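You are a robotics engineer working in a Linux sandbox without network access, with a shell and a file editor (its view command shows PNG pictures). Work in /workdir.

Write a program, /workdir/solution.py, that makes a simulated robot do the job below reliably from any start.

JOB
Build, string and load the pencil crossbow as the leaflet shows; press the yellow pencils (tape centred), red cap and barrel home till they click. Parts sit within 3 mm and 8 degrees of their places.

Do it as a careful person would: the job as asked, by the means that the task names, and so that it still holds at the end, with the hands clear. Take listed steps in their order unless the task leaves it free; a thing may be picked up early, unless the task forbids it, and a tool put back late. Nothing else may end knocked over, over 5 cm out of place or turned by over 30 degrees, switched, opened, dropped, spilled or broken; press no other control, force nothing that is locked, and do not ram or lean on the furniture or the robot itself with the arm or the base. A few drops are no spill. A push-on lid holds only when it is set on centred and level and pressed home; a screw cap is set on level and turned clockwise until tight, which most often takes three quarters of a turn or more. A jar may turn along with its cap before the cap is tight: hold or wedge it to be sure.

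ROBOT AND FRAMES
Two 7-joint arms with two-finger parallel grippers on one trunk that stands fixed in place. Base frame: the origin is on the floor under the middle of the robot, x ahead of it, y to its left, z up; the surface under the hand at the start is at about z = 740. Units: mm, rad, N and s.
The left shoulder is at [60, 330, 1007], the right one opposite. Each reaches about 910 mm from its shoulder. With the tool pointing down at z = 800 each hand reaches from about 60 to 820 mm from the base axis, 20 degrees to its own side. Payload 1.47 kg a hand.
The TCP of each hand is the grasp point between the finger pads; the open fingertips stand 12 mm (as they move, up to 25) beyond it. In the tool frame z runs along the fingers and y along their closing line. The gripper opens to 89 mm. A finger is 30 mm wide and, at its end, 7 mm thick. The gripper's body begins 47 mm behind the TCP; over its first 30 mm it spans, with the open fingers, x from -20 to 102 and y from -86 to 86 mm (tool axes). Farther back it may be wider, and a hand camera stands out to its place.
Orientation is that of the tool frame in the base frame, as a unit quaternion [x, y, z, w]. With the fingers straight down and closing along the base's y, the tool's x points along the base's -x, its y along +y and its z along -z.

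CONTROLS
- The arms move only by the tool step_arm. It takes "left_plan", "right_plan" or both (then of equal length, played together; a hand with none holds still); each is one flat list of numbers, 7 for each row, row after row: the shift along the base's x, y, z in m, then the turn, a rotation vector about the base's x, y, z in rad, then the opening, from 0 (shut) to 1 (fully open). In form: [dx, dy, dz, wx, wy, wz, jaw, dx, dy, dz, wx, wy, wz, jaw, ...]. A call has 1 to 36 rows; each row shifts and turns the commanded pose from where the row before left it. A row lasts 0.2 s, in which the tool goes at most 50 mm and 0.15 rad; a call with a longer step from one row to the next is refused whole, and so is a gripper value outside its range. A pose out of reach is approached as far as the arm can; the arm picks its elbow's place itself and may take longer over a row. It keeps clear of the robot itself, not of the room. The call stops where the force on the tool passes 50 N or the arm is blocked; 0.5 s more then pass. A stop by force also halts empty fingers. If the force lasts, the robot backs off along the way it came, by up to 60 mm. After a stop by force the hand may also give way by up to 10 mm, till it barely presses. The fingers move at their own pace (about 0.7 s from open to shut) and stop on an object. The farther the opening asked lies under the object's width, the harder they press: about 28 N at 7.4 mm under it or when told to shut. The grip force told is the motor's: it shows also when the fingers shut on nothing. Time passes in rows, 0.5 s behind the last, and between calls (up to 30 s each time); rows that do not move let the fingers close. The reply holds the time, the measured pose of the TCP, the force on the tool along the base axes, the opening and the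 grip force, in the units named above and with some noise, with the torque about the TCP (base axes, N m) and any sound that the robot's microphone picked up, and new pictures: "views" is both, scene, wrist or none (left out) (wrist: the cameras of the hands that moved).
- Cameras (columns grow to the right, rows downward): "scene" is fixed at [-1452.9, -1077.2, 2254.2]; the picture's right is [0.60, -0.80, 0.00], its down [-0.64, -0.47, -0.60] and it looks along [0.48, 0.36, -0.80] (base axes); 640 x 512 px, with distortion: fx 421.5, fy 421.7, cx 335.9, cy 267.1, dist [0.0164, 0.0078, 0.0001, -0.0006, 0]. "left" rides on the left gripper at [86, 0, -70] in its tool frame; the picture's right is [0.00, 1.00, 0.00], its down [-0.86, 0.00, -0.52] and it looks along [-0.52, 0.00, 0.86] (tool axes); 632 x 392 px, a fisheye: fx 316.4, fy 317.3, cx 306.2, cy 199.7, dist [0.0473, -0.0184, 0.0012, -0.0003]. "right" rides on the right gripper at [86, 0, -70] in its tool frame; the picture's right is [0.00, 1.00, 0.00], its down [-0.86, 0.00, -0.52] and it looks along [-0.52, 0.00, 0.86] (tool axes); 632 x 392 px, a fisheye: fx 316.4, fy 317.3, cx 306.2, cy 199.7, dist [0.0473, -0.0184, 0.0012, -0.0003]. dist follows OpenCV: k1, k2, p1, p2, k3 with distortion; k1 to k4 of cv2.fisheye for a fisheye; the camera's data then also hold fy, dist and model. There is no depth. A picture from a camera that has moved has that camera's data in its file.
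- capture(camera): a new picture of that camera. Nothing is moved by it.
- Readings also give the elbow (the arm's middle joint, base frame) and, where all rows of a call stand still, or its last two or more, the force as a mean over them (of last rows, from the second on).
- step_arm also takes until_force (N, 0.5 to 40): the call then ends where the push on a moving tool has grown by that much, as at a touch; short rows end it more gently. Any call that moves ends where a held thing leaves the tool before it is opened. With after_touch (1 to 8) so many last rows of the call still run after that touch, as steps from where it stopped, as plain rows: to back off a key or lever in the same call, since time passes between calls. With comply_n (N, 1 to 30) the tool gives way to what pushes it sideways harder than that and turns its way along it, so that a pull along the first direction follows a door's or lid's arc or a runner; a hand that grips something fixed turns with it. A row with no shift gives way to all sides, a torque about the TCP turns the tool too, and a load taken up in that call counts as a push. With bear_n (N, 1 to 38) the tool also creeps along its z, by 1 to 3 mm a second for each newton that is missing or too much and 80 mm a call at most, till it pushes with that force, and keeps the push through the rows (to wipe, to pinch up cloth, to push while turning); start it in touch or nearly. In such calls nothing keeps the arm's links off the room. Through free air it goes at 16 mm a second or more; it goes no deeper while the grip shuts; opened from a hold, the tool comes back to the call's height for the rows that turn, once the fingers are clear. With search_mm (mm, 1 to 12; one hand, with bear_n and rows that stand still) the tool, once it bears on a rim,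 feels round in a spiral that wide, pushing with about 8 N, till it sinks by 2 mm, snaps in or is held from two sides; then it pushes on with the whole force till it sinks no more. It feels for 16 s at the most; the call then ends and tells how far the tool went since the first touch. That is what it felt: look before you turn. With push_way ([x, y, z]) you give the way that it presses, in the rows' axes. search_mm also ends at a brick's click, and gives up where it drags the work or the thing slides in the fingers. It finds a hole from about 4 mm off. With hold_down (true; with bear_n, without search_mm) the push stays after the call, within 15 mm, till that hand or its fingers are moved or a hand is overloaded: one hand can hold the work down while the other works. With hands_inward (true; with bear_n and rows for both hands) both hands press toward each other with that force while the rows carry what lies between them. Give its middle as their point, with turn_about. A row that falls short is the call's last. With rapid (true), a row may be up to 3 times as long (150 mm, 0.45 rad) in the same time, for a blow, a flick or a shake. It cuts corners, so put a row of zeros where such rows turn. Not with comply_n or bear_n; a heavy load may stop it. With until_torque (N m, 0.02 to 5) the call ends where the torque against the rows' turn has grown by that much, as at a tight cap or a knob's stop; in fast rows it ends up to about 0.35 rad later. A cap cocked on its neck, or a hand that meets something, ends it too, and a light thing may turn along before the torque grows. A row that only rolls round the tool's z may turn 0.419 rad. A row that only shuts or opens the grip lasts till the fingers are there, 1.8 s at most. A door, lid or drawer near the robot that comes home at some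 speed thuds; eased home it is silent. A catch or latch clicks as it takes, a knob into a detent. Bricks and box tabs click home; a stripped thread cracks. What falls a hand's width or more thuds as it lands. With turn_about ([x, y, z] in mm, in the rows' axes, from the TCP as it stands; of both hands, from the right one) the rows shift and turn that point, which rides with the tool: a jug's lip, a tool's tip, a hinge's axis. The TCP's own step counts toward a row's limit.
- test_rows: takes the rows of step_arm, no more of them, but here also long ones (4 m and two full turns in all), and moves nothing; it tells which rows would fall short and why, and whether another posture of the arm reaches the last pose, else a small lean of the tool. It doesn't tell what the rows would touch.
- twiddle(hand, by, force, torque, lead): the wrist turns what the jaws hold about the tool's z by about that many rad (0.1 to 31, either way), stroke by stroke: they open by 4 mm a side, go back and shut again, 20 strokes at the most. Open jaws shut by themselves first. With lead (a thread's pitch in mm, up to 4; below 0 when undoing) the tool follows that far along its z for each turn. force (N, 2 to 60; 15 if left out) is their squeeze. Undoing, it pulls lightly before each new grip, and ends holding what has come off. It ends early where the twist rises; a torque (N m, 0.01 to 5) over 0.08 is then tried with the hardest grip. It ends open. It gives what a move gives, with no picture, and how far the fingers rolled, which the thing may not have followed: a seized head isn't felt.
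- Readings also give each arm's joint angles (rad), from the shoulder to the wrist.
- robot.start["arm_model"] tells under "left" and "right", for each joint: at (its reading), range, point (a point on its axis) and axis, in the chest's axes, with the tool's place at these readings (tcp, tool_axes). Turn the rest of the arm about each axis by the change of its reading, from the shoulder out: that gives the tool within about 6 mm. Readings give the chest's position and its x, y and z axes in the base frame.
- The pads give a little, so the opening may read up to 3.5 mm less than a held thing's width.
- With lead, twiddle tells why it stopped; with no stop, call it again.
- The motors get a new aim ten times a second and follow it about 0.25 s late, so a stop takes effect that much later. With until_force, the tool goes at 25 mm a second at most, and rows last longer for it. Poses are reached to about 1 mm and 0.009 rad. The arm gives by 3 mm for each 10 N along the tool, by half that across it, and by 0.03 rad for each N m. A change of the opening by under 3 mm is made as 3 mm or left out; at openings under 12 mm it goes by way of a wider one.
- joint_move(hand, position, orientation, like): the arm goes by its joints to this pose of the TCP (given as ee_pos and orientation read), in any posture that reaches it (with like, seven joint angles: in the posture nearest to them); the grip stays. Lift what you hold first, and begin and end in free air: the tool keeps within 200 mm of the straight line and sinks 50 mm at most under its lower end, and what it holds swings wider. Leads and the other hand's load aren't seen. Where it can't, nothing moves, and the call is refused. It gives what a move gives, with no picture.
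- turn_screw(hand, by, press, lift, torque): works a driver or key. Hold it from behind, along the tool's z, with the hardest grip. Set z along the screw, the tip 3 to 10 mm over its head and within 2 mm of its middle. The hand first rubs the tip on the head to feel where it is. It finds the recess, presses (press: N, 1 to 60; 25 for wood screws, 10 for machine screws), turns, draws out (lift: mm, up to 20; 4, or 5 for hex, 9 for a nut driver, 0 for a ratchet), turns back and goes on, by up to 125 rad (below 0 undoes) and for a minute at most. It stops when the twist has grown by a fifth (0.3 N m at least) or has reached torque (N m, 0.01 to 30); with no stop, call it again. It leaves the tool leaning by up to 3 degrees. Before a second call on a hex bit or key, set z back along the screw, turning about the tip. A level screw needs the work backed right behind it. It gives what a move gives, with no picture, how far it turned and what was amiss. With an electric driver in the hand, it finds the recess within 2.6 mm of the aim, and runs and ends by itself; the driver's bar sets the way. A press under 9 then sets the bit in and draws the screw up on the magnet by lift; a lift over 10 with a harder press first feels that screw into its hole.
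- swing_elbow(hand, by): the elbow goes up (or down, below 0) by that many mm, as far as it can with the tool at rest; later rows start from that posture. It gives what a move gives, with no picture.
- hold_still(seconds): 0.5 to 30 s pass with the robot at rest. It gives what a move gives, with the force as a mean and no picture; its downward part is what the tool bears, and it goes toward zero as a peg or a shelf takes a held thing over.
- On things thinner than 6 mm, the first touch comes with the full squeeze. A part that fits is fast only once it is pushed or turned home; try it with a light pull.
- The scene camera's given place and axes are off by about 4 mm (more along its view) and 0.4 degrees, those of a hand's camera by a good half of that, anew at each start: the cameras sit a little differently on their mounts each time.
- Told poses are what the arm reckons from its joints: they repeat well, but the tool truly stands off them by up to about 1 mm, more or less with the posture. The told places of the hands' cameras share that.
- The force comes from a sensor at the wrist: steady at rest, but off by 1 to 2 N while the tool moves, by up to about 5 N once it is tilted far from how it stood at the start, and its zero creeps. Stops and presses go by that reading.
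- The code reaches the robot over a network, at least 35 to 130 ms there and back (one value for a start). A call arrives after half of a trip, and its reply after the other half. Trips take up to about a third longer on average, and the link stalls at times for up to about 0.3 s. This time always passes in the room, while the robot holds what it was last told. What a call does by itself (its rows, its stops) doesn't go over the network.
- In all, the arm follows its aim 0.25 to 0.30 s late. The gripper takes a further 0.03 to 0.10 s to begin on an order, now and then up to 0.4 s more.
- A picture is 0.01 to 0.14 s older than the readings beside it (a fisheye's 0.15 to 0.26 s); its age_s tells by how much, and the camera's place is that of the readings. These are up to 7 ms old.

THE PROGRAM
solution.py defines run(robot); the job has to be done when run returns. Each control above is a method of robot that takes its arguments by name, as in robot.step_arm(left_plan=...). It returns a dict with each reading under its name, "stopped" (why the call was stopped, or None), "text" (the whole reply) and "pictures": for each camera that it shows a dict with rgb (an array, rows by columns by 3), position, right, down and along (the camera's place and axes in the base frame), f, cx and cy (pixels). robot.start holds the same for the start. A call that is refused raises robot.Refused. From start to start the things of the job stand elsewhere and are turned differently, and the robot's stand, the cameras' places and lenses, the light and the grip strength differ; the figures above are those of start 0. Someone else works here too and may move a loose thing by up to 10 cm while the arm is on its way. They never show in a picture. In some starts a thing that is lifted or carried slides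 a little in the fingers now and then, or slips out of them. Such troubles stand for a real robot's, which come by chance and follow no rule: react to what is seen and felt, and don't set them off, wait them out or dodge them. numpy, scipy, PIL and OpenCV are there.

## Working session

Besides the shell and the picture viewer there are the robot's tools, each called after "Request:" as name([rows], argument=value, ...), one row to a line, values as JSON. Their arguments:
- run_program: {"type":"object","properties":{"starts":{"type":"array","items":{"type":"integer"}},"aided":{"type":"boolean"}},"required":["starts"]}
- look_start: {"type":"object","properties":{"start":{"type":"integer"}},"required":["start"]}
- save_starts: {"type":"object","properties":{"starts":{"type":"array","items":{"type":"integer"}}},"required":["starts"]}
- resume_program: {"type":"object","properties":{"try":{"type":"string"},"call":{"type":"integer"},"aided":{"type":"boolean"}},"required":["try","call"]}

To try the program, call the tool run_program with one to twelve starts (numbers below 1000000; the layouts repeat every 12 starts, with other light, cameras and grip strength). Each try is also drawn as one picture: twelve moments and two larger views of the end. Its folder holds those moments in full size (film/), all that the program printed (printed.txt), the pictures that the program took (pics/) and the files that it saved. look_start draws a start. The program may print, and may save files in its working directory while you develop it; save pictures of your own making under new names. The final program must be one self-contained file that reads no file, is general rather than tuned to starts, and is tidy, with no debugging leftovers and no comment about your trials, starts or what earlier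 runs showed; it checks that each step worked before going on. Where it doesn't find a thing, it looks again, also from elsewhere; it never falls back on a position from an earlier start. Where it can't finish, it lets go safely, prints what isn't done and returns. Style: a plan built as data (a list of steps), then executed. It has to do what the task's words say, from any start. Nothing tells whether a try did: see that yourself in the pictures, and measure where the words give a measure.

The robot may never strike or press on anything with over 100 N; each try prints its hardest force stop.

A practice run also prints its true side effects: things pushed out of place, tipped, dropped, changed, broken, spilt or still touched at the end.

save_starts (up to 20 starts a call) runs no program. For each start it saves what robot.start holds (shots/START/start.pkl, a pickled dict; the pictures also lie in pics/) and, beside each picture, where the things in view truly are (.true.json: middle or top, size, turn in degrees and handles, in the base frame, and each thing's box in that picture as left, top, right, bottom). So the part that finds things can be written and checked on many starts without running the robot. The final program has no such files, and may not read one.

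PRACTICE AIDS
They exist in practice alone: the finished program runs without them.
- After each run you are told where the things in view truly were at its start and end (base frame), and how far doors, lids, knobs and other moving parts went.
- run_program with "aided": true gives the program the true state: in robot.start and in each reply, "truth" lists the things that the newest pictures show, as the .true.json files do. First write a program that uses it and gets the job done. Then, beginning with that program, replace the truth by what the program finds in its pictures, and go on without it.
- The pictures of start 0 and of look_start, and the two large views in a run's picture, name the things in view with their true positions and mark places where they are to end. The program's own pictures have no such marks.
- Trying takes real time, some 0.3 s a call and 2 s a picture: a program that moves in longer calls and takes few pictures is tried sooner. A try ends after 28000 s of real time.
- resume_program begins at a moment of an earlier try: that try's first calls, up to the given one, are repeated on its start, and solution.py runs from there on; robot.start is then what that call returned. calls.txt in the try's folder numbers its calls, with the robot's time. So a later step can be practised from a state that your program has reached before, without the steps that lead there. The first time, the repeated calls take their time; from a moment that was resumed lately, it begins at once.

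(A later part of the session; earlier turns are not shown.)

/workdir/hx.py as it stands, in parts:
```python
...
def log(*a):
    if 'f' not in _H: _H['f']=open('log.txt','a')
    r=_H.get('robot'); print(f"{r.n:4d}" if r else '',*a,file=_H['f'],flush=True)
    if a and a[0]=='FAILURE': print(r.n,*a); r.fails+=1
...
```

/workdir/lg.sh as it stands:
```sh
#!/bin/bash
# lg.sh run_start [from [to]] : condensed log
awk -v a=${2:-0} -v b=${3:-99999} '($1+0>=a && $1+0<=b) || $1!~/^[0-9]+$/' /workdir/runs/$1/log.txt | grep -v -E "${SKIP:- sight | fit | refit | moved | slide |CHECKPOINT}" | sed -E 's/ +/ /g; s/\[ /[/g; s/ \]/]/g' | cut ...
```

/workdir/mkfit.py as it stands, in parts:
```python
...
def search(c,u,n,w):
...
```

```bash
cd /workdir && S="refit|moved| slide | sight | fit |last look|picked|choose|hold |held"; SKIP="$S" W=150 ./lg.sh 031_start154 1008 1296; echo;  SKIP="$S" W=150 ./lg.sh 031_start155 1013 1606
```

```text
1022 studied tip [399.03 163.89 774.09] tilt 135.2 yaw -174.4 0.81 ERR [-0.97 -0.11 0.09] true yaw -84.0 tilt 135
1064 stood (array([-7.09, -2.14, 15.68]), 0, 55, np.float64(0.87), 'ERR [-0.27 -0.03 1.69] true yaw -35.0 tilt 0')
1072 lowered [0.3 -0.27 2.06 -0. -0.11 -0.11] touch
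1084 studied tip [422.5 -145.8 762.96] tilt 0.0 yaw 54.6 0.84 ERR [0.5 0.2 -0.04] true yaw -35.0 tilt 0
1095 studied tip [353.4 -220.02 764.34] tilt 5.6 yaw -2.5 0.77 ERR [-0.6 -0.02 0.34] true yaw -93.0 tilt 6
1122 in hand [-0.06 0.14 0. -0. -0.08 0.01] 0.82 slid [-0.16 0.14 -0.15 -0. -0.43 0.01] 0.82 ERR [-1.1 0.16 -0.84] true yaw -88.0 tilt 1
1122 guides 0.01 [0. 0.01] [0.77, 0.79]
1127 touch [-0.41 -0.85 0.09 0.34 0.25 0.25] True
1169 verify right tip [0.13 0.27 0.02 0.05 -0.09 0.22] [0.8, 0.8] [2.01, 2.01] ERR [-0.03 0.25 -0.16] true yaw -88.0 tilt 0
1184 studied tip [409.74 160.7 780.06] tilt 0.0 yaw -42.5 0.74 ERR [-0.26 -0.3 0.06] true yaw -132.0 tilt 0
1210 lowered [0.2 -0.39 -0.16 -0.22 -0.08 0.2] touch
1226 studied tip [409.22 219.5 780.43] tilt 0.0 yaw -97.7 0.75 ERR [-0.78 -0.5 0.43] true yaw 172.0 tilt 0
1250 in hand [-0.22 -0.01 -0.05 0. -0.05 0.01] 0.7 slid [0.52 -0.01 -0.79 0.01 -0.37 0.01] 0.74 ERR [-0.68 -0.19 0.08] true yaw 93.0 tilt 0
1250 guides -0.07 [0.06 0.03] [0.58, 0.71]
1255 touch [0.22 0.04 0.2 0.01 0.07 0.01] True
1295 verify left tip [-0.17 0.35 0.22 0.16 2.25 0.14] [0.83, 0.82] [2.17, 2.17] ERR [0.01 0.89 0.03] true yaw 92.0 tilt 3
1295 CHECKPOINT 18 cpu 267 rss 297 02:39
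1295 STEP confirm left band 0 1750.2

1027 studied tip [345.95 94.4 777.4] tilt 90.0 yaw 6.0 0.72 ERR [-0.05 -0.6 0.4] true yaw 132.0 tilt 90
1069 stood (array([-16.33, -10.07, 9.57]), 88, 0, np.float64(0.57), 'ERR [-2.33 0.92 -1.42] true yaw 175.0 tilt 90')
1077 lowered [0.3 -0.37 2.38 0.12 -0.11 -0.] touch
1089 studied tip [324. -206.65 766.09] tilt 11.9 yaw -3.3 0.6 ERR [-1. -0.65 1.09] true yaw -93.0 tilt 12
1098 studied tip [407.63 -227.46 764.62] tilt 89.8 yaw 12.6 0.65 ERR [-1.37 -0.46 0.62] true yaw 12.0 tilt 90
1121 stood (array([-20.9 , -0.28, 14.75]), 150, 122, np.float64(0.54), 'ERR [-1.36 2. 3.75] true yaw 153.0 tilt 90')
1129 lowered [-0.35 0.16 0.87 -0.01 -0.13 0.09] touch
1143 studied tip [324.91 -186.04 763.86] tilt 0.0 yaw -4.2 0.61 ERR [-1.09 -1.04 0.86] true yaw -94.0 tilt 0
1152 studied tip [398.61 -204.13 763.52] tilt 0.0 yaw 20.7 0.64 ERR [-1.39 -0.13 0.52] true yaw -69.0 tilt 0
1173 stood (array([3.04, 6.28, 16.32]), 3, 13, np.float64(0.76), 'ERR [-0.77 -1.32 2.33] true yaw -77.0 tilt 0')
1181 lowered [0.14 0.67 1.69 0.15 -0.21 0.11] touch
1193 studied tip [391.96 -201.95 763.94] tilt 0.0 yaw 15.9 0.6 ERR [-1.04 0.05 0.94] true yaw -74.0 tilt 0
1202 studied tip [294.27 -208.04 764.93] tilt 0.0 yaw 28.8 0.47 ERR [-0.73 -0.04 1.93] true yaw -62.0 tilt 0
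1229 in hand [0.12 0.05 0.01 -0. 0.02 0.] 0.6 slid [-0.02 0.06 -0.13 -0. -0.25 0.] 0.62 ERR [0.1 -0.83 0.45] true yaw -90.0 tilt 0
1229 guides 0.1 [0.01 0.01] [0.67, 0.64]
1231 touch [0.4 0.09 1.08 -0.11 0.14 0.01] True
1273 verify right tip [-0.04 0.2 0.24 -0.04 0.13 0.21] [0.73, 0.72] [1.95, 1.95] ERR [-1.06 -0.61 0.06] true yaw -90.0 tilt 0
1288 studied tip [341.23 110.06 777.58] tilt 90.1 yaw -96.8 0.73 ERR [0.23 -0.94 0.58] true yaw -85.0 tilt 90
1328 stood None
1336 lowered [0.58 0.04 0.64 0.23 -0.11 0.11] touch
1348 studied tip [322.69 -208.51 763.82] tilt 0.0 yaw -1.0 0.56 ERR [-0.31 -0.51 0.82] true yaw -91.0 tilt 0
1357 studied tip [393.2 -207.58 759.11] tilt 121.1 yaw 153.4 0.73 ERR [-0.8 0.42 1.11] true yaw -117.0 tilt 122
1379 stood (array([-6.05, -0.46, 15.99]), 2, -13, np.float64(0.68), 'ERR [-0.43 -1.03 2.] true yaw -103.0 tilt 0')
1387 lowered [-0.54 0.61 0.49 0. 0. 0.] touch
1399 studied tip [385.03 -208.62 763.41] tilt 0.0 yaw -12.8 0.68 ERR [-0.97 -0.62 0.41] true yaw -103.0 tilt 0
1408 studied tip [292.13 -172.72 764.45] tilt 0.0 yaw 1.8 0.61 ERR [-0.87 -0.72 1.45] true yaw -88.0 tilt 0
1437 in hand [-0.13 0.08 0.02 -0.01 -0. 0.] 0.64 slid [-0.19 0.08 -0.04 -0.01 -0.43 0.] 0.65 ERR [-1.15 -0.91 -0.67] true yaw -90.0 tilt 0
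1437 guides 0.11 [0.01 -0.01] [0.65, 0.62]
1442 touch [-0.21 0.7 0.35 -0.11 0. 0.03] True
1483 verify right tip [0.13 0.13 0.32 0.05 0.13 0.15] [0.72, 0.72] [1.89, 1.89] ERR [-0.65 -0.7 0.14] true yaw -90.0 tilt 0
1498 studied tip [347.72 98.98 779.97] tilt 0.6 yaw -157.6 0.77 ERR [-0.28 -1.02 -0.03] true yaw 112.0 tilt 0
1521 lowered [-0.23 -0.09 0.03 -0.03 -0.11 0.23] touch
1533 studied tip [351.81 158.43 779.94] tilt 0.6 yaw -98.1 0.74 ERR [-0.19 -1.57 -0.06] true yaw 172.0 tilt 0
1561 in hand [0.54 0.01 -0.02 -0.02 -0. 0.01] 0.65 slid [0.42 0.02 0.16 -0.03 -1.19 0.01] 0.65 ERR [-1.51 -0.8 -1.09] true yaw 90.0 tilt 2
1561 guides -0.15 [-0.01 -0.02] [0.45, 0.43]
1566 touch [0.34 0.57 -0.38 -0.15 0.34 -0.03] True
1606 verify left tip [-0.01 0.15 0.2 0.17 2.05 0.06] [0.74, 0.74] [2.04, 2.04] ERR [-0.56 -0.95 0.02] true yaw 89.0 tilt 3
1606 CHECKPOINT 18 cpu 402 rss 295 02:51
1606 STEP confirm left band 0 2290.3
```

```bash
cd /workdir && for d in runs/031_start1*; do awk '/STEP load dart/{f=1} f&&/shoved|verify (dart|barrel)/{print} /STEP confirm right tip/{f=0}' $d/log.txt | sed -E 's/ +/ /g' | cut -c1-110 | tr '\n' '|'; echo; done; grep -h "verify dart" runs/02[57]_*/log.txt | sed -E 's/ +/ /g' | cut -c1-60 | tr '\n' '|'
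```

```text
1151 shoved [-0.1 -0.34 -0.46 0.01 -0.02 0.05] None [ 0.4 -0.3 -0.2]|1160 verify dart [ 0.71 -0.33 -1.3 0. 0.09 -0.23] [0.89, 0.9] [1.69, 1.7] ERR [ 0.48 -0.54 0.33] true yaw -94.|
1198 shoved [-0.25 0.11 -0.2 -0.15 -0.02 -0. ] None [ 0.1 0. -0.4]|1207 verify dart [ 0.46 0.35 -1.05 -0. 0.24 0.21] [0.88, 0.89] [1.69, 1.7] ERR [ 0.63 -0.01 0.65] true yaw -92|
1398 shoved [ 0.35 -0.13 -0.11 -0. -0. 0.23] None [ 0. -0.1 -0.1]|1407 verify dart [ 0.9 0.89 -1.49 0. -0.3 0.04] [0.87, 0.87] [1.65, 1.65] ERR [ 0.16 -0.7 -0.05] true yaw -93.|
1175 shoved [-0.27 -0.52 -0.33 -0.02 0.15 0.15] None [ 0.6 -0.6 0.8]|1184 verify dart [ 1.08 0.77 -1.03 -0. 0.32 0.43] [0.81, 0.82] [1.6, 1.61] ERR [-0.34 0.16 0.73] true yaw -75.|
1171 shoved [ 0.4 -0.31 -0.42 -0.15 0. -0.29] None [ 0. 0.7 -0.8]|1180 verify dart [ 0.22 0.39 -1.22 0. 0.42 -0.03] [0.91, 0.91] [1.75, 1.75] ERR [0.49 0.03 0.6 ] true yaw -95.|
1199 shoved [ 0.74 0.04 0.42 -0.08 -0.06 0.37] None [-1. 0.5 0.7]|1208 verify dart [ 1.41 1.06 -1.47 0. 0.4 0.51] [0.48, 0.84] [1.01, 1.61] ERR [-0.09 -0.2 0.32] true yaw -89.0|
1407 shoved [-0.98 -0.39 0.57 0. -0.17 0.27] None [ 0.5 -0.1 0.7]|1416 verify dart [ 1.55 0.07 -1.2 -0. 0.04 0.08] [0.83, 0.83] [1.6, 1.61] ERR [ 0.55 -0.23 0.42] true yaw -92.|
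1668 shoved [ 0. 0.14 0.26 0.01 -0.19 0.02] None [1.1 0.2 0.5]|1677 verify dart [ 0.61 0.23 -1.36 0. 0.73 0.27] [0.88, 0.89] [1.67, 1.68] ERR [-0.15 -0.05 0.62] true yaw -87|
1645 shoved [-0.57 0.14 -0.36 0.03 0.14 -0.18] None [-0.1 -0.9 0.1]|1654 verify dart [ 1.37 0.11 -1.63 -0. 0.25 -0.06] [0.86, 0.86] [1.66, 1.66] ERR [0.46 0.14 0.08] true yaw -98|
1171 shoved [-1.08 -0.22 0.14 -0. 0.14 0.13] None [ 1.3 -0.1 0. ]|1180 verify dart [ 1.82 -0.04 -1.09 -0. 0.22 -0.4 ] [0.87, 0.87] [1.64, 1.64] ERR [-0.41 -0.2 0.61] true yaw -|
1379 shoved [-0.53 0.21 0.24 -0.16 -0.01 0.27] None [-0.5 -1.5 0.2]|1388 verify dart [ 1.06 0.75 -1.02 -0. 0.99 0.62] [0.88, 0.87] [1.66, 1.65] ERR [-0.61 -0.42 1.11] true yaw -8|
1695 shoved [ 0.48 -0.55 -0.05 0.08 -0.4 -0.02] None [0.1 0. 0. ]|1704 verify dart [ 0.62 0.69 -1.25 0. 0.24 -0.22] [0.87, 0.87] [1.64, 1.64] ERR [-0.03 -1.25 0.49] true yaw -9|
1192 verify dart [ 0.51 0.85 -1.16 -0. 0.33 0.49] [0.9, 0.9]|1135 verify dart [ 1.08 -0.04 -1.29 -0. 0.09 0.21] [0.82, 0.|1174 verify dart [ 2.25 0.49 -1.39 -0. -0.02 0.03] [0.5, 0.9|1192 verify dart [ 0.9 0.53 -1.3 0. 0.51 -0.4 ] [0.9, 0.9] [|1154 verify dart [ 1.35 -0.11 -1.36 -0. 0.16 -0.32] [0.55, 0|1104 verify dart [ 2. 0.56 -1.28 -0. 0.06 0.49] [0.87, 0.89]|1132 verify dart [ 0.04 1.3 -0.99 -0. 0.03 0.19] [0.86, 0.87|1692 verify dart [ 0.09 0.06 -1.17 0. 0.5 -0.83] [0.86, 0.86|1201 verify dart [ 0.35 0.38 -1.1 0. 0.18 0.07] [0.88, 0.89]|1078 verify dart [ 1.08 -0.58 -1.19 0. 0.07 -0.83] [0.85, 0.|1101 verify dart [ 1.23 0.36 -1.28 -0. 0.36 -0.06] [0.86, 0.|1138 verify dart [ 1.17 0.47 -1.28 -0. 0.27 0.16] [0.6, 0.79|1113 verify dart [ 1.43 -0.57 -1.41 -0. 0.03 -0.04] [0.87, 0|1155 verify dart [ 1.61 1.56 -1.36 -0. 0.17 0.8 ] [0.59, 0.8|1105 verify dart [ 0.35 0.53 -1. -0. 0.31 0.13] [0.89, 0.89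]|1152 verify dart [-0.39 0.64 -1. 0. 0.6 -0.28] [0.87, 0.87] |
```

View /workdir/runs/031_start153/film.png

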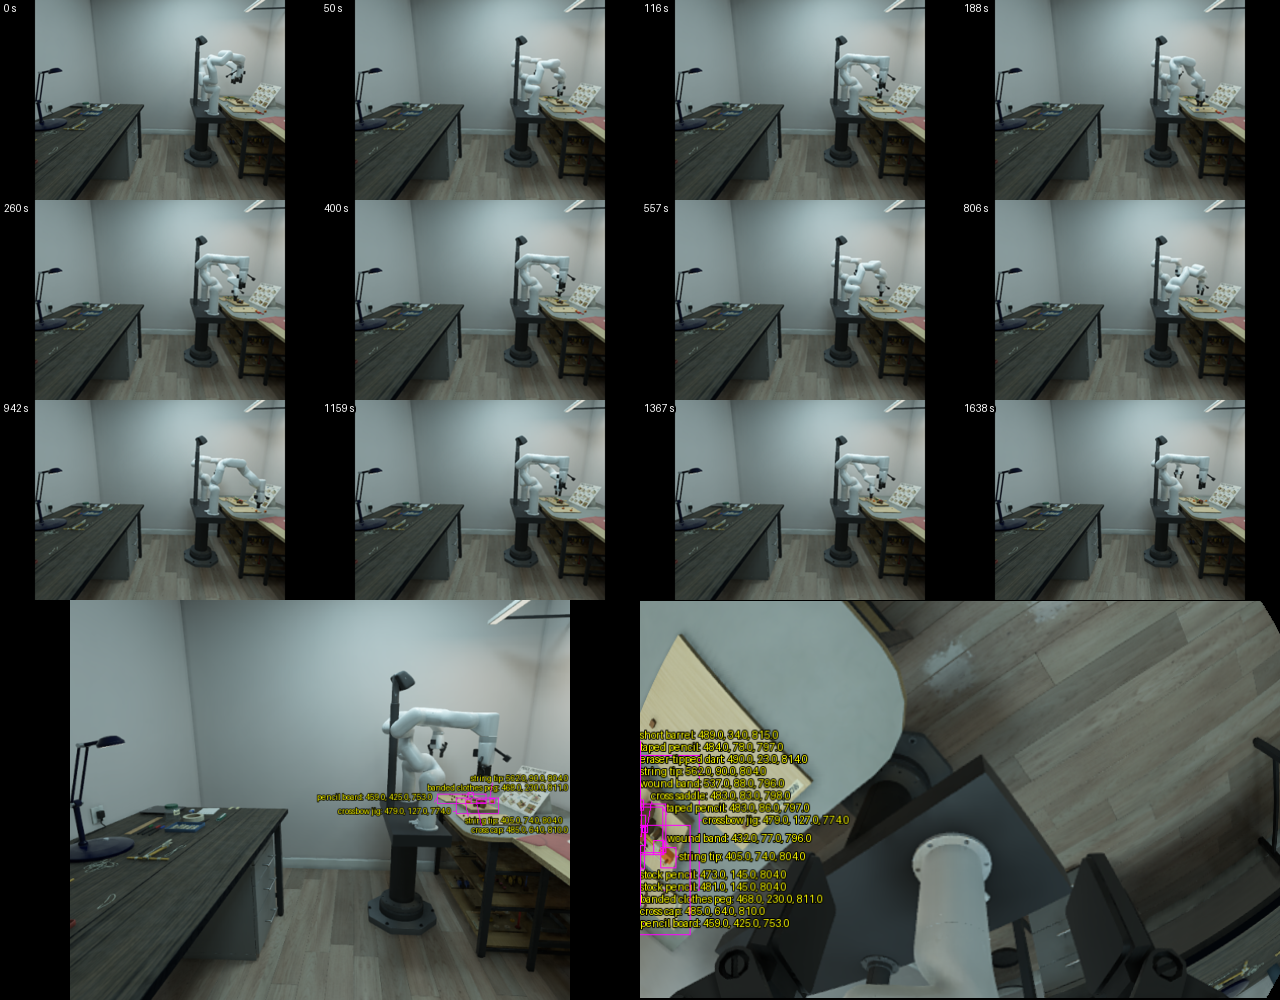

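```bash
cd /workdir && python - <<'E'
import glob,re,numpy as np,pickle
for name in ('right band','left band','peg','first yellow pencil','second yellow pencil','first green pencil','second green pencil','barrel'):
    rows=[]
    for d in sorted(glob.glob('/workdir/runs/02[57]_*')+glob.glob('/workdir/runs/031*')):
        xs=[float(m[1]) for l in open(d+'/log.txt') for m in [re.search(r'verify '+name+r' \[\s*([-.\d]+)',l)] if m]
        if xs: rows.append((xs[0],xs[-1]))
    a=np.array(rows); ok=np.abs(a).max(1)<4
    print(name,'first',a[ok,0].mean().round(2),a[ok,0].std().round(2),'last',a[ok,1].mean().round(2),a[ok,1].std().round(2),np.abs(a[ok,1]).max(), (~ok).sum())
E
for s in 145 150 153 154; do awk '/STEP thread_on (left|right) band/{f=1} f&&/in hand|verify/{print} f&&/ slide /{l=$0} f&&/refit jig/&&l{print l; l=""} f&&/moved jig/{print} /STEP thread_on peg/{f=0}' runs/031_start$s/log.txt | sed -E 's/ +/ /g' | cut -c1-150; echo; done
```

```text
right band first 0.55 0.67 last 0.5 0.68 1.79 1
left band first -0.36 0.71 last -0.43 0.73 1.74 5
peg first 0.1 0.31 last 0.22 0.31 1.23 0
first yellow pencil first 0.04 0.66 last -0.02 0.16 0.56 0
second yellow pencil first -0.17 0.61 last -0.02 0.13 0.29 0
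first green pencil first -0.4 0.68 last -0.36 0.53 1.41 0
second green pencil first -0.14 0.46 last -0.16 0.45 1.4 0
barrel first -0.01 0.5 last -0.18 0.13 0.48 0
 511 moved jig [-0.32 -1.06 0. -0. 0. 0.02]
 533 moved jig [-0.19 0.48 -0. 0. 0. -0.03]
 533 in hand [ 0.07 -0.03 0.01 0. -0. 0. ] 0.77 slid [ 0.23 -0.05 0.16 0. -0.68 0. ] 0.75 ERR [-1.37 0.27 -0.49] true yaw -91.0 tilt 0
 566 slide [-0.21 -0.15 -0.71 0.34 -0.11 0.11] F [-3.08 -0.96 0.4 ] M [ 0.01 0.07 -0.07]
 567 moved jig [-0.05 0.12 -0. 0. 0. 0.08]
 581 moved jig [ 0.07 0.18 -0. 0. 0. -0.12]
 581 verify right band [ 0.67 -0.12 0.36 -0.21 -0.61 0.07] [0.79, 0.79] [1.55, 1.55] ERR [-0.47 0.25 0.95] true yaw -91.0 tilt 0
 615 moved jig [ 0.05 -0.15 0. -0. 0. 0.15]
 615 in hand [ 0.92 -0.04 0.03 0.01 0.04 -0. ] 0.65 slid [-1.47 -0.02 2.49 0. 0.52 -0. ] 0.62 ERR [-0.9 0.79 -0.7 ] true yaw -91.0 tilt 1
 646 slide [-5.97 3.62 -0.02 -0.09 0.15 0.01] F [-2.47 3.66 0.1 ] M [ 0.04 -0.03 -0.03]
 647 moved jig [ 2.05 -3.41 0. -0. 0. -0.59]
 652 slide [-0.18 0.81 -0.32 -0.09 0.15 0.55] F [0.09 0.3 0.2 ] M [ 0.05 -0.04 -0.03]
 666 moved jig [ 0.17 -0.91 0. -0. 0. -1.07]
 666 verify left band [-1.73 -0.05 -0.17 -0.2 0.84 1.2 ] [0.6, 0.8] [1.36, 1.59] ERR [-0.38 -0.4 0.44] true yaw -91.0 tilt 0

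 718 moved jig [ 0.19 0.02 -0. 0. -0. 0.07]
 742 moved jig [-0.53 -0.18 -0. 0. 0. -0.01]
 742 in hand [-0.2 -0.02 -0.04 -0. -0.05 -0. ] 0.75 slid [-0.93 0.05 -0.87 -0. -0.35 -0. ] 0.76 ERR [ 0.15 0.21 -0.21] true yaw 89.0 tilt 1
 776 slide [-0.09 -0.36 -0.15 0.22 0.19 0.04] F [-1.5 -0.32 0. ] M [-0.04 -0.03 -0.02]
 777 moved jig [ 0.28 -0.18 -0. 0. 0. 0.02]
 791 moved jig [-0.22 0.03 -0. 0. 0. -0.05]
 791 verify right band [ 0.78 -0.14 0.24 -0.03 -1.28 0.21] [0.78, 0.78] [1.53, 1.53] ERR [-0.48 -0.5 0.82] true yaw 89.0 tilt 0
 825 moved jig [ 0.08 -0.49 0. -0. 0. 0.09]
 825 in hand [ 0.84 0.03 0.07 0.01 0.02 -0.01] 0.73 slid [ 0.19 0.07 0.67 0. 0.71 -0.01] 0.72 ERR [-1.41 -0.45 -0.89] true yaw -91.0 tilt 1
 857 slide [-0.14 3.89 -0.36 0.24 0.25 0.07] F [-2.67 4.26 0.2 ] M [0.18 0.09 0. ]
 858 moved jig [ 2.08 -3.35 0. -0. 0. -0.51]
 862 slide [ 0.35 1.13 -0.55 0.24 0.13 0.56] F [-0.3 -0.11 -0.5 ] M [ 0.14 0.07 -0.01]
 876 moved jig [ 0.38 -1.07 0. -0. 0. -1.34]
 876 verify left band [-2.01 -0.16 -0.02 0.19 0.64 1.53] [0.53, 0.82] [1.15, 1.61] ERR [ 0.35 -0.18 0.59] true yaw -91.0 tilt 0

 498 moved jig [-0.18 -0. -0. 0. 0. 0. ]
 498 in hand [-1.97 -0.03 -0.03 0. -0.01 0. ] 0.73 slid [-2.54 -0.02 -0.63 0.01 -0.26 0. ] 0.75 ERR [-1.86 -0.92 -2.06] true yaw -82.0 tilt 0
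 531 slide [ 0.18 -0.08 -0.64 -0.01 -0.01 -0.2 ] F [-1.05 0.44 -0.5 ] M [ 0.1 -0.02 -0. ]
 532 moved jig [ 0.01 0.14 -0. 0. 0. 0.09]
 546 moved jig [-0.06 -0.1 -0. 0. 0. -0.08]
 546 verify right band [ 1.84 -0.17 0.26 -0.55 -0.47 0.27] [0.45, 0.73] [1.06, 1.47] ERR [-0.84 -0.36 0.86] true yaw -82.0 tilt 0
 580 moved jig [ 0.22 -0.27 0. -0. 0. 0.02]
 580 in hand [ 0.73 -0. 0.02 -0. 0.04 0. ] 0.7 slid [ 3.87 -0.03 -3.77 -0. 2.78 0. ] 0.8 ERR [-0.54 -0.1 -0.72] true yaw -83.0 tilt 1
 615 slide [1.17 2.72 0.16 0.02 0.15 0.03] F [-2.35 3.54 -0.5 ] M [-0.08 0.07 0. ]
 616 moved jig [ 0.97 -3.26 0. -0. 0. -0.28]
 619 slide [-0.03 1.54 -0.14 0.01 0.04 0.47] F [-0.1 0.01 0.3 ] M [-0.05 0.05 -0.01]
 633 moved jig [ 0.86 -0.26 0. -0. 0. -1.15]
 633 verify left band [-0.28 -0.12 -0.2 -0.3 0.51 1.67] [0.81, 0.81] [1.61, 1.61] ERR [-0.09 0.08 0.41] true yaw -82.0 tilt 0

 492 moved jig [-0.27 0.24 -0. 0. 0. -0.01]
 492 in hand [-1.28 -0.01 0.02 -0. -0.01 -0. ] 0.72 slid [-2.2 0.02 -1.01 -0. -0.09 -0. ] 0.75 ERR [-1.31 -0.07 -0.77] true yaw -88.0 tilt 0
 526 slide [ 0.01 -0.01 0.17 -0. -0.01 0.13] F [-1.25 1.25 -0.6 ] M [ 0. 0.05 -0. ]
 527 moved jig [-0.03 -0.27 -0. 0. 0. 0.03]
 541 moved jig [ 0.34 0.18 -0. 0. -0. -0.07]
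 541 verify right band [ 1.56 -0.02 0.28 -0.49 -1.34 0.18] [0.68, 0.75] [1.41, 1.49] ERR [-0. -0.07 0.87] true yaw -88.0 tilt 0
 575 moved jig [-0.2 -0.48 0. -0. 0. -0.03]
 575 in hand [ 0.53 -0.02 0.01 -0. 0.09 0. ] 0.67 slid [ 1.79 -0.05 -1.49 -0. 1.55 0. ] 0.77 ERR [ 0.02 -0.23 0.36] true yaw 92.0 tilt 0
 608 slide [-0.25 0.29 -0.25 -0.35 -0.25 0.09] F [-0.29 0.31 -0.3 ] M [-0. -0.01 -0.02]
 609 moved jig [ 0.18 -0.24 0. -0. 0. 0.14]
 623 moved jig [ 0.15 0.29 0. -0. 0. -0.1 ]
 623 verify left band [-0.25 0.06 -0.1 0.16 0.82 -0.01] [0.79, 0.79] [1.58, 1.58] ERR [-0.22 -0.35 0.49] true yaw 92.0 tilt 0
```

```bash
cd /workdir && ls && wc -l src/* && cat src/e_arm.py
```

```text
bak
cal0.pkl
cam.py
dev.py
dry.py
e1.py
ed.py
fj.py
fj2.py
fj3.py
fp.py
hx.py
jig.pkl
kin.py
leaf.py
lg.sh
lib0.py
m1.py
m2.py
m3.py
mk.py
mkfit.py
mr.pkl
p1.py
pics
q.py
r1.py
r2.py
r3.py
r4.py
resume.txt
rg.py
runs
shots
show.py
sl.py
solution.py
src
st1.py
start0
t.py
t2.py
t3.py
t4.py
t5.py
t6.py
v
x0.py
x1.py
x2.py
   183 src/a_geom.py
   126 src/b_models.py
   330 src/c_fit.py
   393 src/d_find.py
   213 src/e_arm.py
   297 src/f_cell.py
   459 src/g_grasp.py
   633 src/h_steps.py
  2634 total
# ---------------------------------------------------------------- moving the arms

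FULL_OPENING = 89.0
SHOULDER = {"left": np.array([60.0, 330.0, 1007.0]), "right": np.array([60.0, -330.0, 1007.0])}
PARK = {hand: shift(275, 490 * side, 1060) @ turn(EZ, 180 + 37 * side) @ DOWN for hand, side in zip(HANDS, (1, -1))}
WRIST, REACH = 247.0, 730.0


def stance(T):
    """A tool pose as place, lean from the vertical (a rotation vector) and yaw."""
    axis = np.cross(-EZ, T[:3, 2])
    lean = unit(axis) * np.arctan2(np.linalg.norm(axis), -T[2, 2])
    return np.r_[T[:3, 3], lean, heading(-rotation(-lean) @ T[:3, 0])]


def from_stance(s):
    return pose(rotation(s[3:6]), s[:3]) @ turn(EZ, s[6]) @ DOWN


def leaning(yaw, toward, degrees):
    """A tool orientation whose fingers point some degrees off the vertical, toward a heading."""
    return turn(EZ, toward) @ turn(EY, -degrees) @ turn(EZ, yaw - toward) @ DOWN


def between(stances, mm, rad):
    """Poses along straight legs through the stances, no farther apart than the given steps."""
    poses = []
    for a, b in zip(stances, stances[1:]):
        d = b - a
        turning = np.hypot(np.linalg.norm(d[3:6]), np.radians(d[6]) * (1 + 0.3 * np.linalg.norm(a[3:6] + b[3:6])))
        count = int(np.ceil(max(np.linalg.norm(d[:3]) / mm, turning / rad, 1e-3)))
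        poses += [from_stance(a + d * (k + 1) / count) for k in range(count)]
    return poses


class Chain:
    """An arm's joints, for choosing postures with the elbow up and room left in every joint."""

    def __init__(self, start, hand):
        self.hand, model = hand, start["arm_model"][hand]
        chest = pose(np.array(start["chest axes"], float).T, start["chest position"])
        self.at, self.range = np.array(model["at"]), np.array(model["range"])
        self.points, self.axes = apply(chest, model["point"]), unit(np.array(model["axis"]) @ chest[:3, :3].T)
        self.tool = chest @ pose(Rotation.from_matrix(np.array(model["tool_axes"]).T).as_matrix(), model["tcp"])

    def forward(self, joints):
        """The tool's pose, and the joints' points and axes."""
        T, points, axes = np.eye(4), [], []
        for point, axis, change in zip(self.points, self.axes, joints - self.at):
            points.append(apply(T, point))
            axes.append(T[:3, :3] @ axis)
            R = rotation(axis * change)
            T = T @ pose(R, point - R @ point)
        return T @ self.tool, np.array(points), np.array(axes)

    def links(self, joints):
        """Points along the arm from the elbow to the hand."""
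        T, points, _ = self.forward(joints)
        line = [points[3], points[5], apply(T, [0, 0, -WRIST]), points[6]]
        return np.vstack([np.linspace(a, b, 10) for a, b in zip(line, line[1:])])

    def posture(self, target):
        """Elbow-up joint angles for a tool pose, or None where it lies at or beyond the arm's limits."""
        offset = apply(target, [0, 0, -WRIST]) - SHOULDER[self.hand]
        if np.linalg.norm(offset) > REACH:
            return None
        side = -1 if self.hand == "left" else 1
        joints, free = np.array([side * np.radians(heading(offset)), 0.2, 0, 2, 0, 1, 0]), [0, 1, 3, 4, 5, 6]
        for _ in range(30):
            T, points, axes = self.forward(joints)
            miss = twist_between(T, target) * [1, 1, 1, 300, 300, 300]
            if np.linalg.norm(miss) < 0.5:
                joints[6] = np.radians(wrap(np.degrees(joints[6])))
                spare = np.ptp(self.range, axis=1) / 2 - np.abs(joints - self.range.mean(1))
                return joints if joints[3] > 0.3 and abs(joints[5]) > 0.2 and spare.min() > 0.15 else None
            J = np.hstack([np.cross(axes, T[:3, 3] - points), 300 * axes])[free].T
            step = np.linalg.solve(J.T @ J + 30 * np.eye(6), J.T @ miss)
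            joints[free] += step / max(1, np.abs(step).max() / 0.5)
        return None


class Arm:
    """One arm with its gripper and camera. Poses are the tool's true ones, as far as they are known."""

    def __init__(self, rig, hand):
        self.rig, self.hand = rig, hand
        self.mount = Mount(self.reading(), rig.robot.start["pictures"][hand])
        self.chain = Chain(rig.robot.start, hand)
        self.jaw = FULL_OPENING
        self.load, self.width = None, 0.0

    def read(self, name):
        return np.array(self.rig.reply[f"{self.hand}_{name}"], float)

    def reading(self):
        return pose(Rotation.from_quat(self.read("orientation")).as_matrix(), self.read("ee_pos"))

    def tool(self):
        return self.mount.true_tool(self.reading())

    def opening(self):
        return float(self.read("opening"))

    def force(self):
        return self.read("contact_force")

    def joints(self):
        return self.read("joint angles")

    def bearing(self, point):
        return heading(point - SHOULDER[self.hand])

    def stances(self, targets):
        """The stances from here through the targets, each yaw taken the way that the last joint can go."""
        side = 1 if self.hand == "left" else -1
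        path = [stance(self.tool())]
        middle = path[0][6] - self.bearing(path[0][:3]) - side * np.degrees(self.joints()[6])
        for T in targets:
            s = stance(T)
            centre = middle + self.bearing(s[:3])
            short = path[-1][6] + wrap(s[6] - path[-1][6])
            s[6] = short if abs(short - path[-1][6]) < 12 or abs(short - centre) < 180 else centre + wrap(s[6] - centre)
            path.append(s)
        return path

    def row(self, twist):
        return np.r_[twist[:3] / 1000, twist[3:], self.jaw / FULL_OPENING]

    def rows(self, poses):
        return [self.row(twist_between(a, b)) for a, b in zip([self.tool()] + poses, poses)]

    def still(self, count):
        return [self.row(np.zeros(6))] * count

    def plan(self, rows):
        return {self.hand + "_plan": [float(x) for row in rows for x in row]}

    def reaches(self, targets):
        """Whether the arm can go through all the targets from where it is."""
        rows = self.rows(between(self.stances(targets), 150, 0.45))
        try:
            return "every row is in reach" in self.rig.robot.test_rows(**self.plan(rows[:36]))["text"]
        except self.rig.robot.Refused:
            return False

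    def play(self, rows, **options):
        """Sends rows. Gives the reason why they were stopped, if they were."""
        for k in range(0, len(rows), 36):
            self.rig.take(self.rig.robot.step_arm(**self.plan(rows[k:k + 36]), **options))
            if self.rig.reply["stopped"]:
                break
        return self.rig.reply["stopped"]

    def move(self, *targets, mm=45.0, rad=0.135, rest=0, **options):
        return self.play(self.rows(between(self.stances(targets), mm, rad)) + self.still(rest), **options)

    def swing(self, T, joints):
        """Goes to a pose in free air by the joints. Tells whether it got there."""
        told = self.mount.reading_for(T)
        try:
            self.rig.take(self.rig.robot.joint_move(
                hand=self.hand, position=told[:3, 3].tolist(), like=joints.tolist(),
                orientation=Rotation.from_matrix(told[:3, :3]).as_quat().tolist()))
        except self.rig.robot.Refused as refusal:
            log("   refused", refusal)
            return False
        return self.at(T)

    def at(self, T):
        distance, degrees = apart(self.tool(), T)
        return distance < 6 and degrees < 4

    def settle(self, target, within=0.25):
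        """Creeps up to a nearby pose until the readings agree with it."""
        for _ in range(4):
            if max(apart(self.tool(), target)) < within:
                break
            self.move(target, mm=10, rest=1)

    def lift(self, by, **options):
        return self.move(raised(self.tool(), by), mm=15, **options)

    def feel(self):
        self.play(self.still(3))
        return self.force()

    def set_jaw(self, opening):
        if opening != self.jaw:
            self.jaw = opening
            self.play(self.still(2))

    def look(self):
        picture = self.rig.robot.capture(camera=self.hand)["pictures"][self.hand]
        return View(self.hand, self.mount, picture, self.read("ee_pos"), self.opening())


class Rig:
    """The robot, its last readings, and how many clips it has heard take and come undone."""

    def __init__(self, robot):
        self.robot, self.reply = robot, robot.start
        self.clicks = self.undone = 0
        self.arms = {hand: Arm(self, hand) for hand in HANDS}

    def take(self, reply):
        self.reply = reply
        self.clicks += any(word in str(reply.get("heard")) for word in ("snap", "click"))
        self.undone += "pop" in str(reply.get("heard"))
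        if "passed its limit" in str(reply["stopped"]):
            raise Failure("a hand ran into something")

    def other(self, arm):
        return self.arms["left" if arm.hand == "right" else "right"]
```

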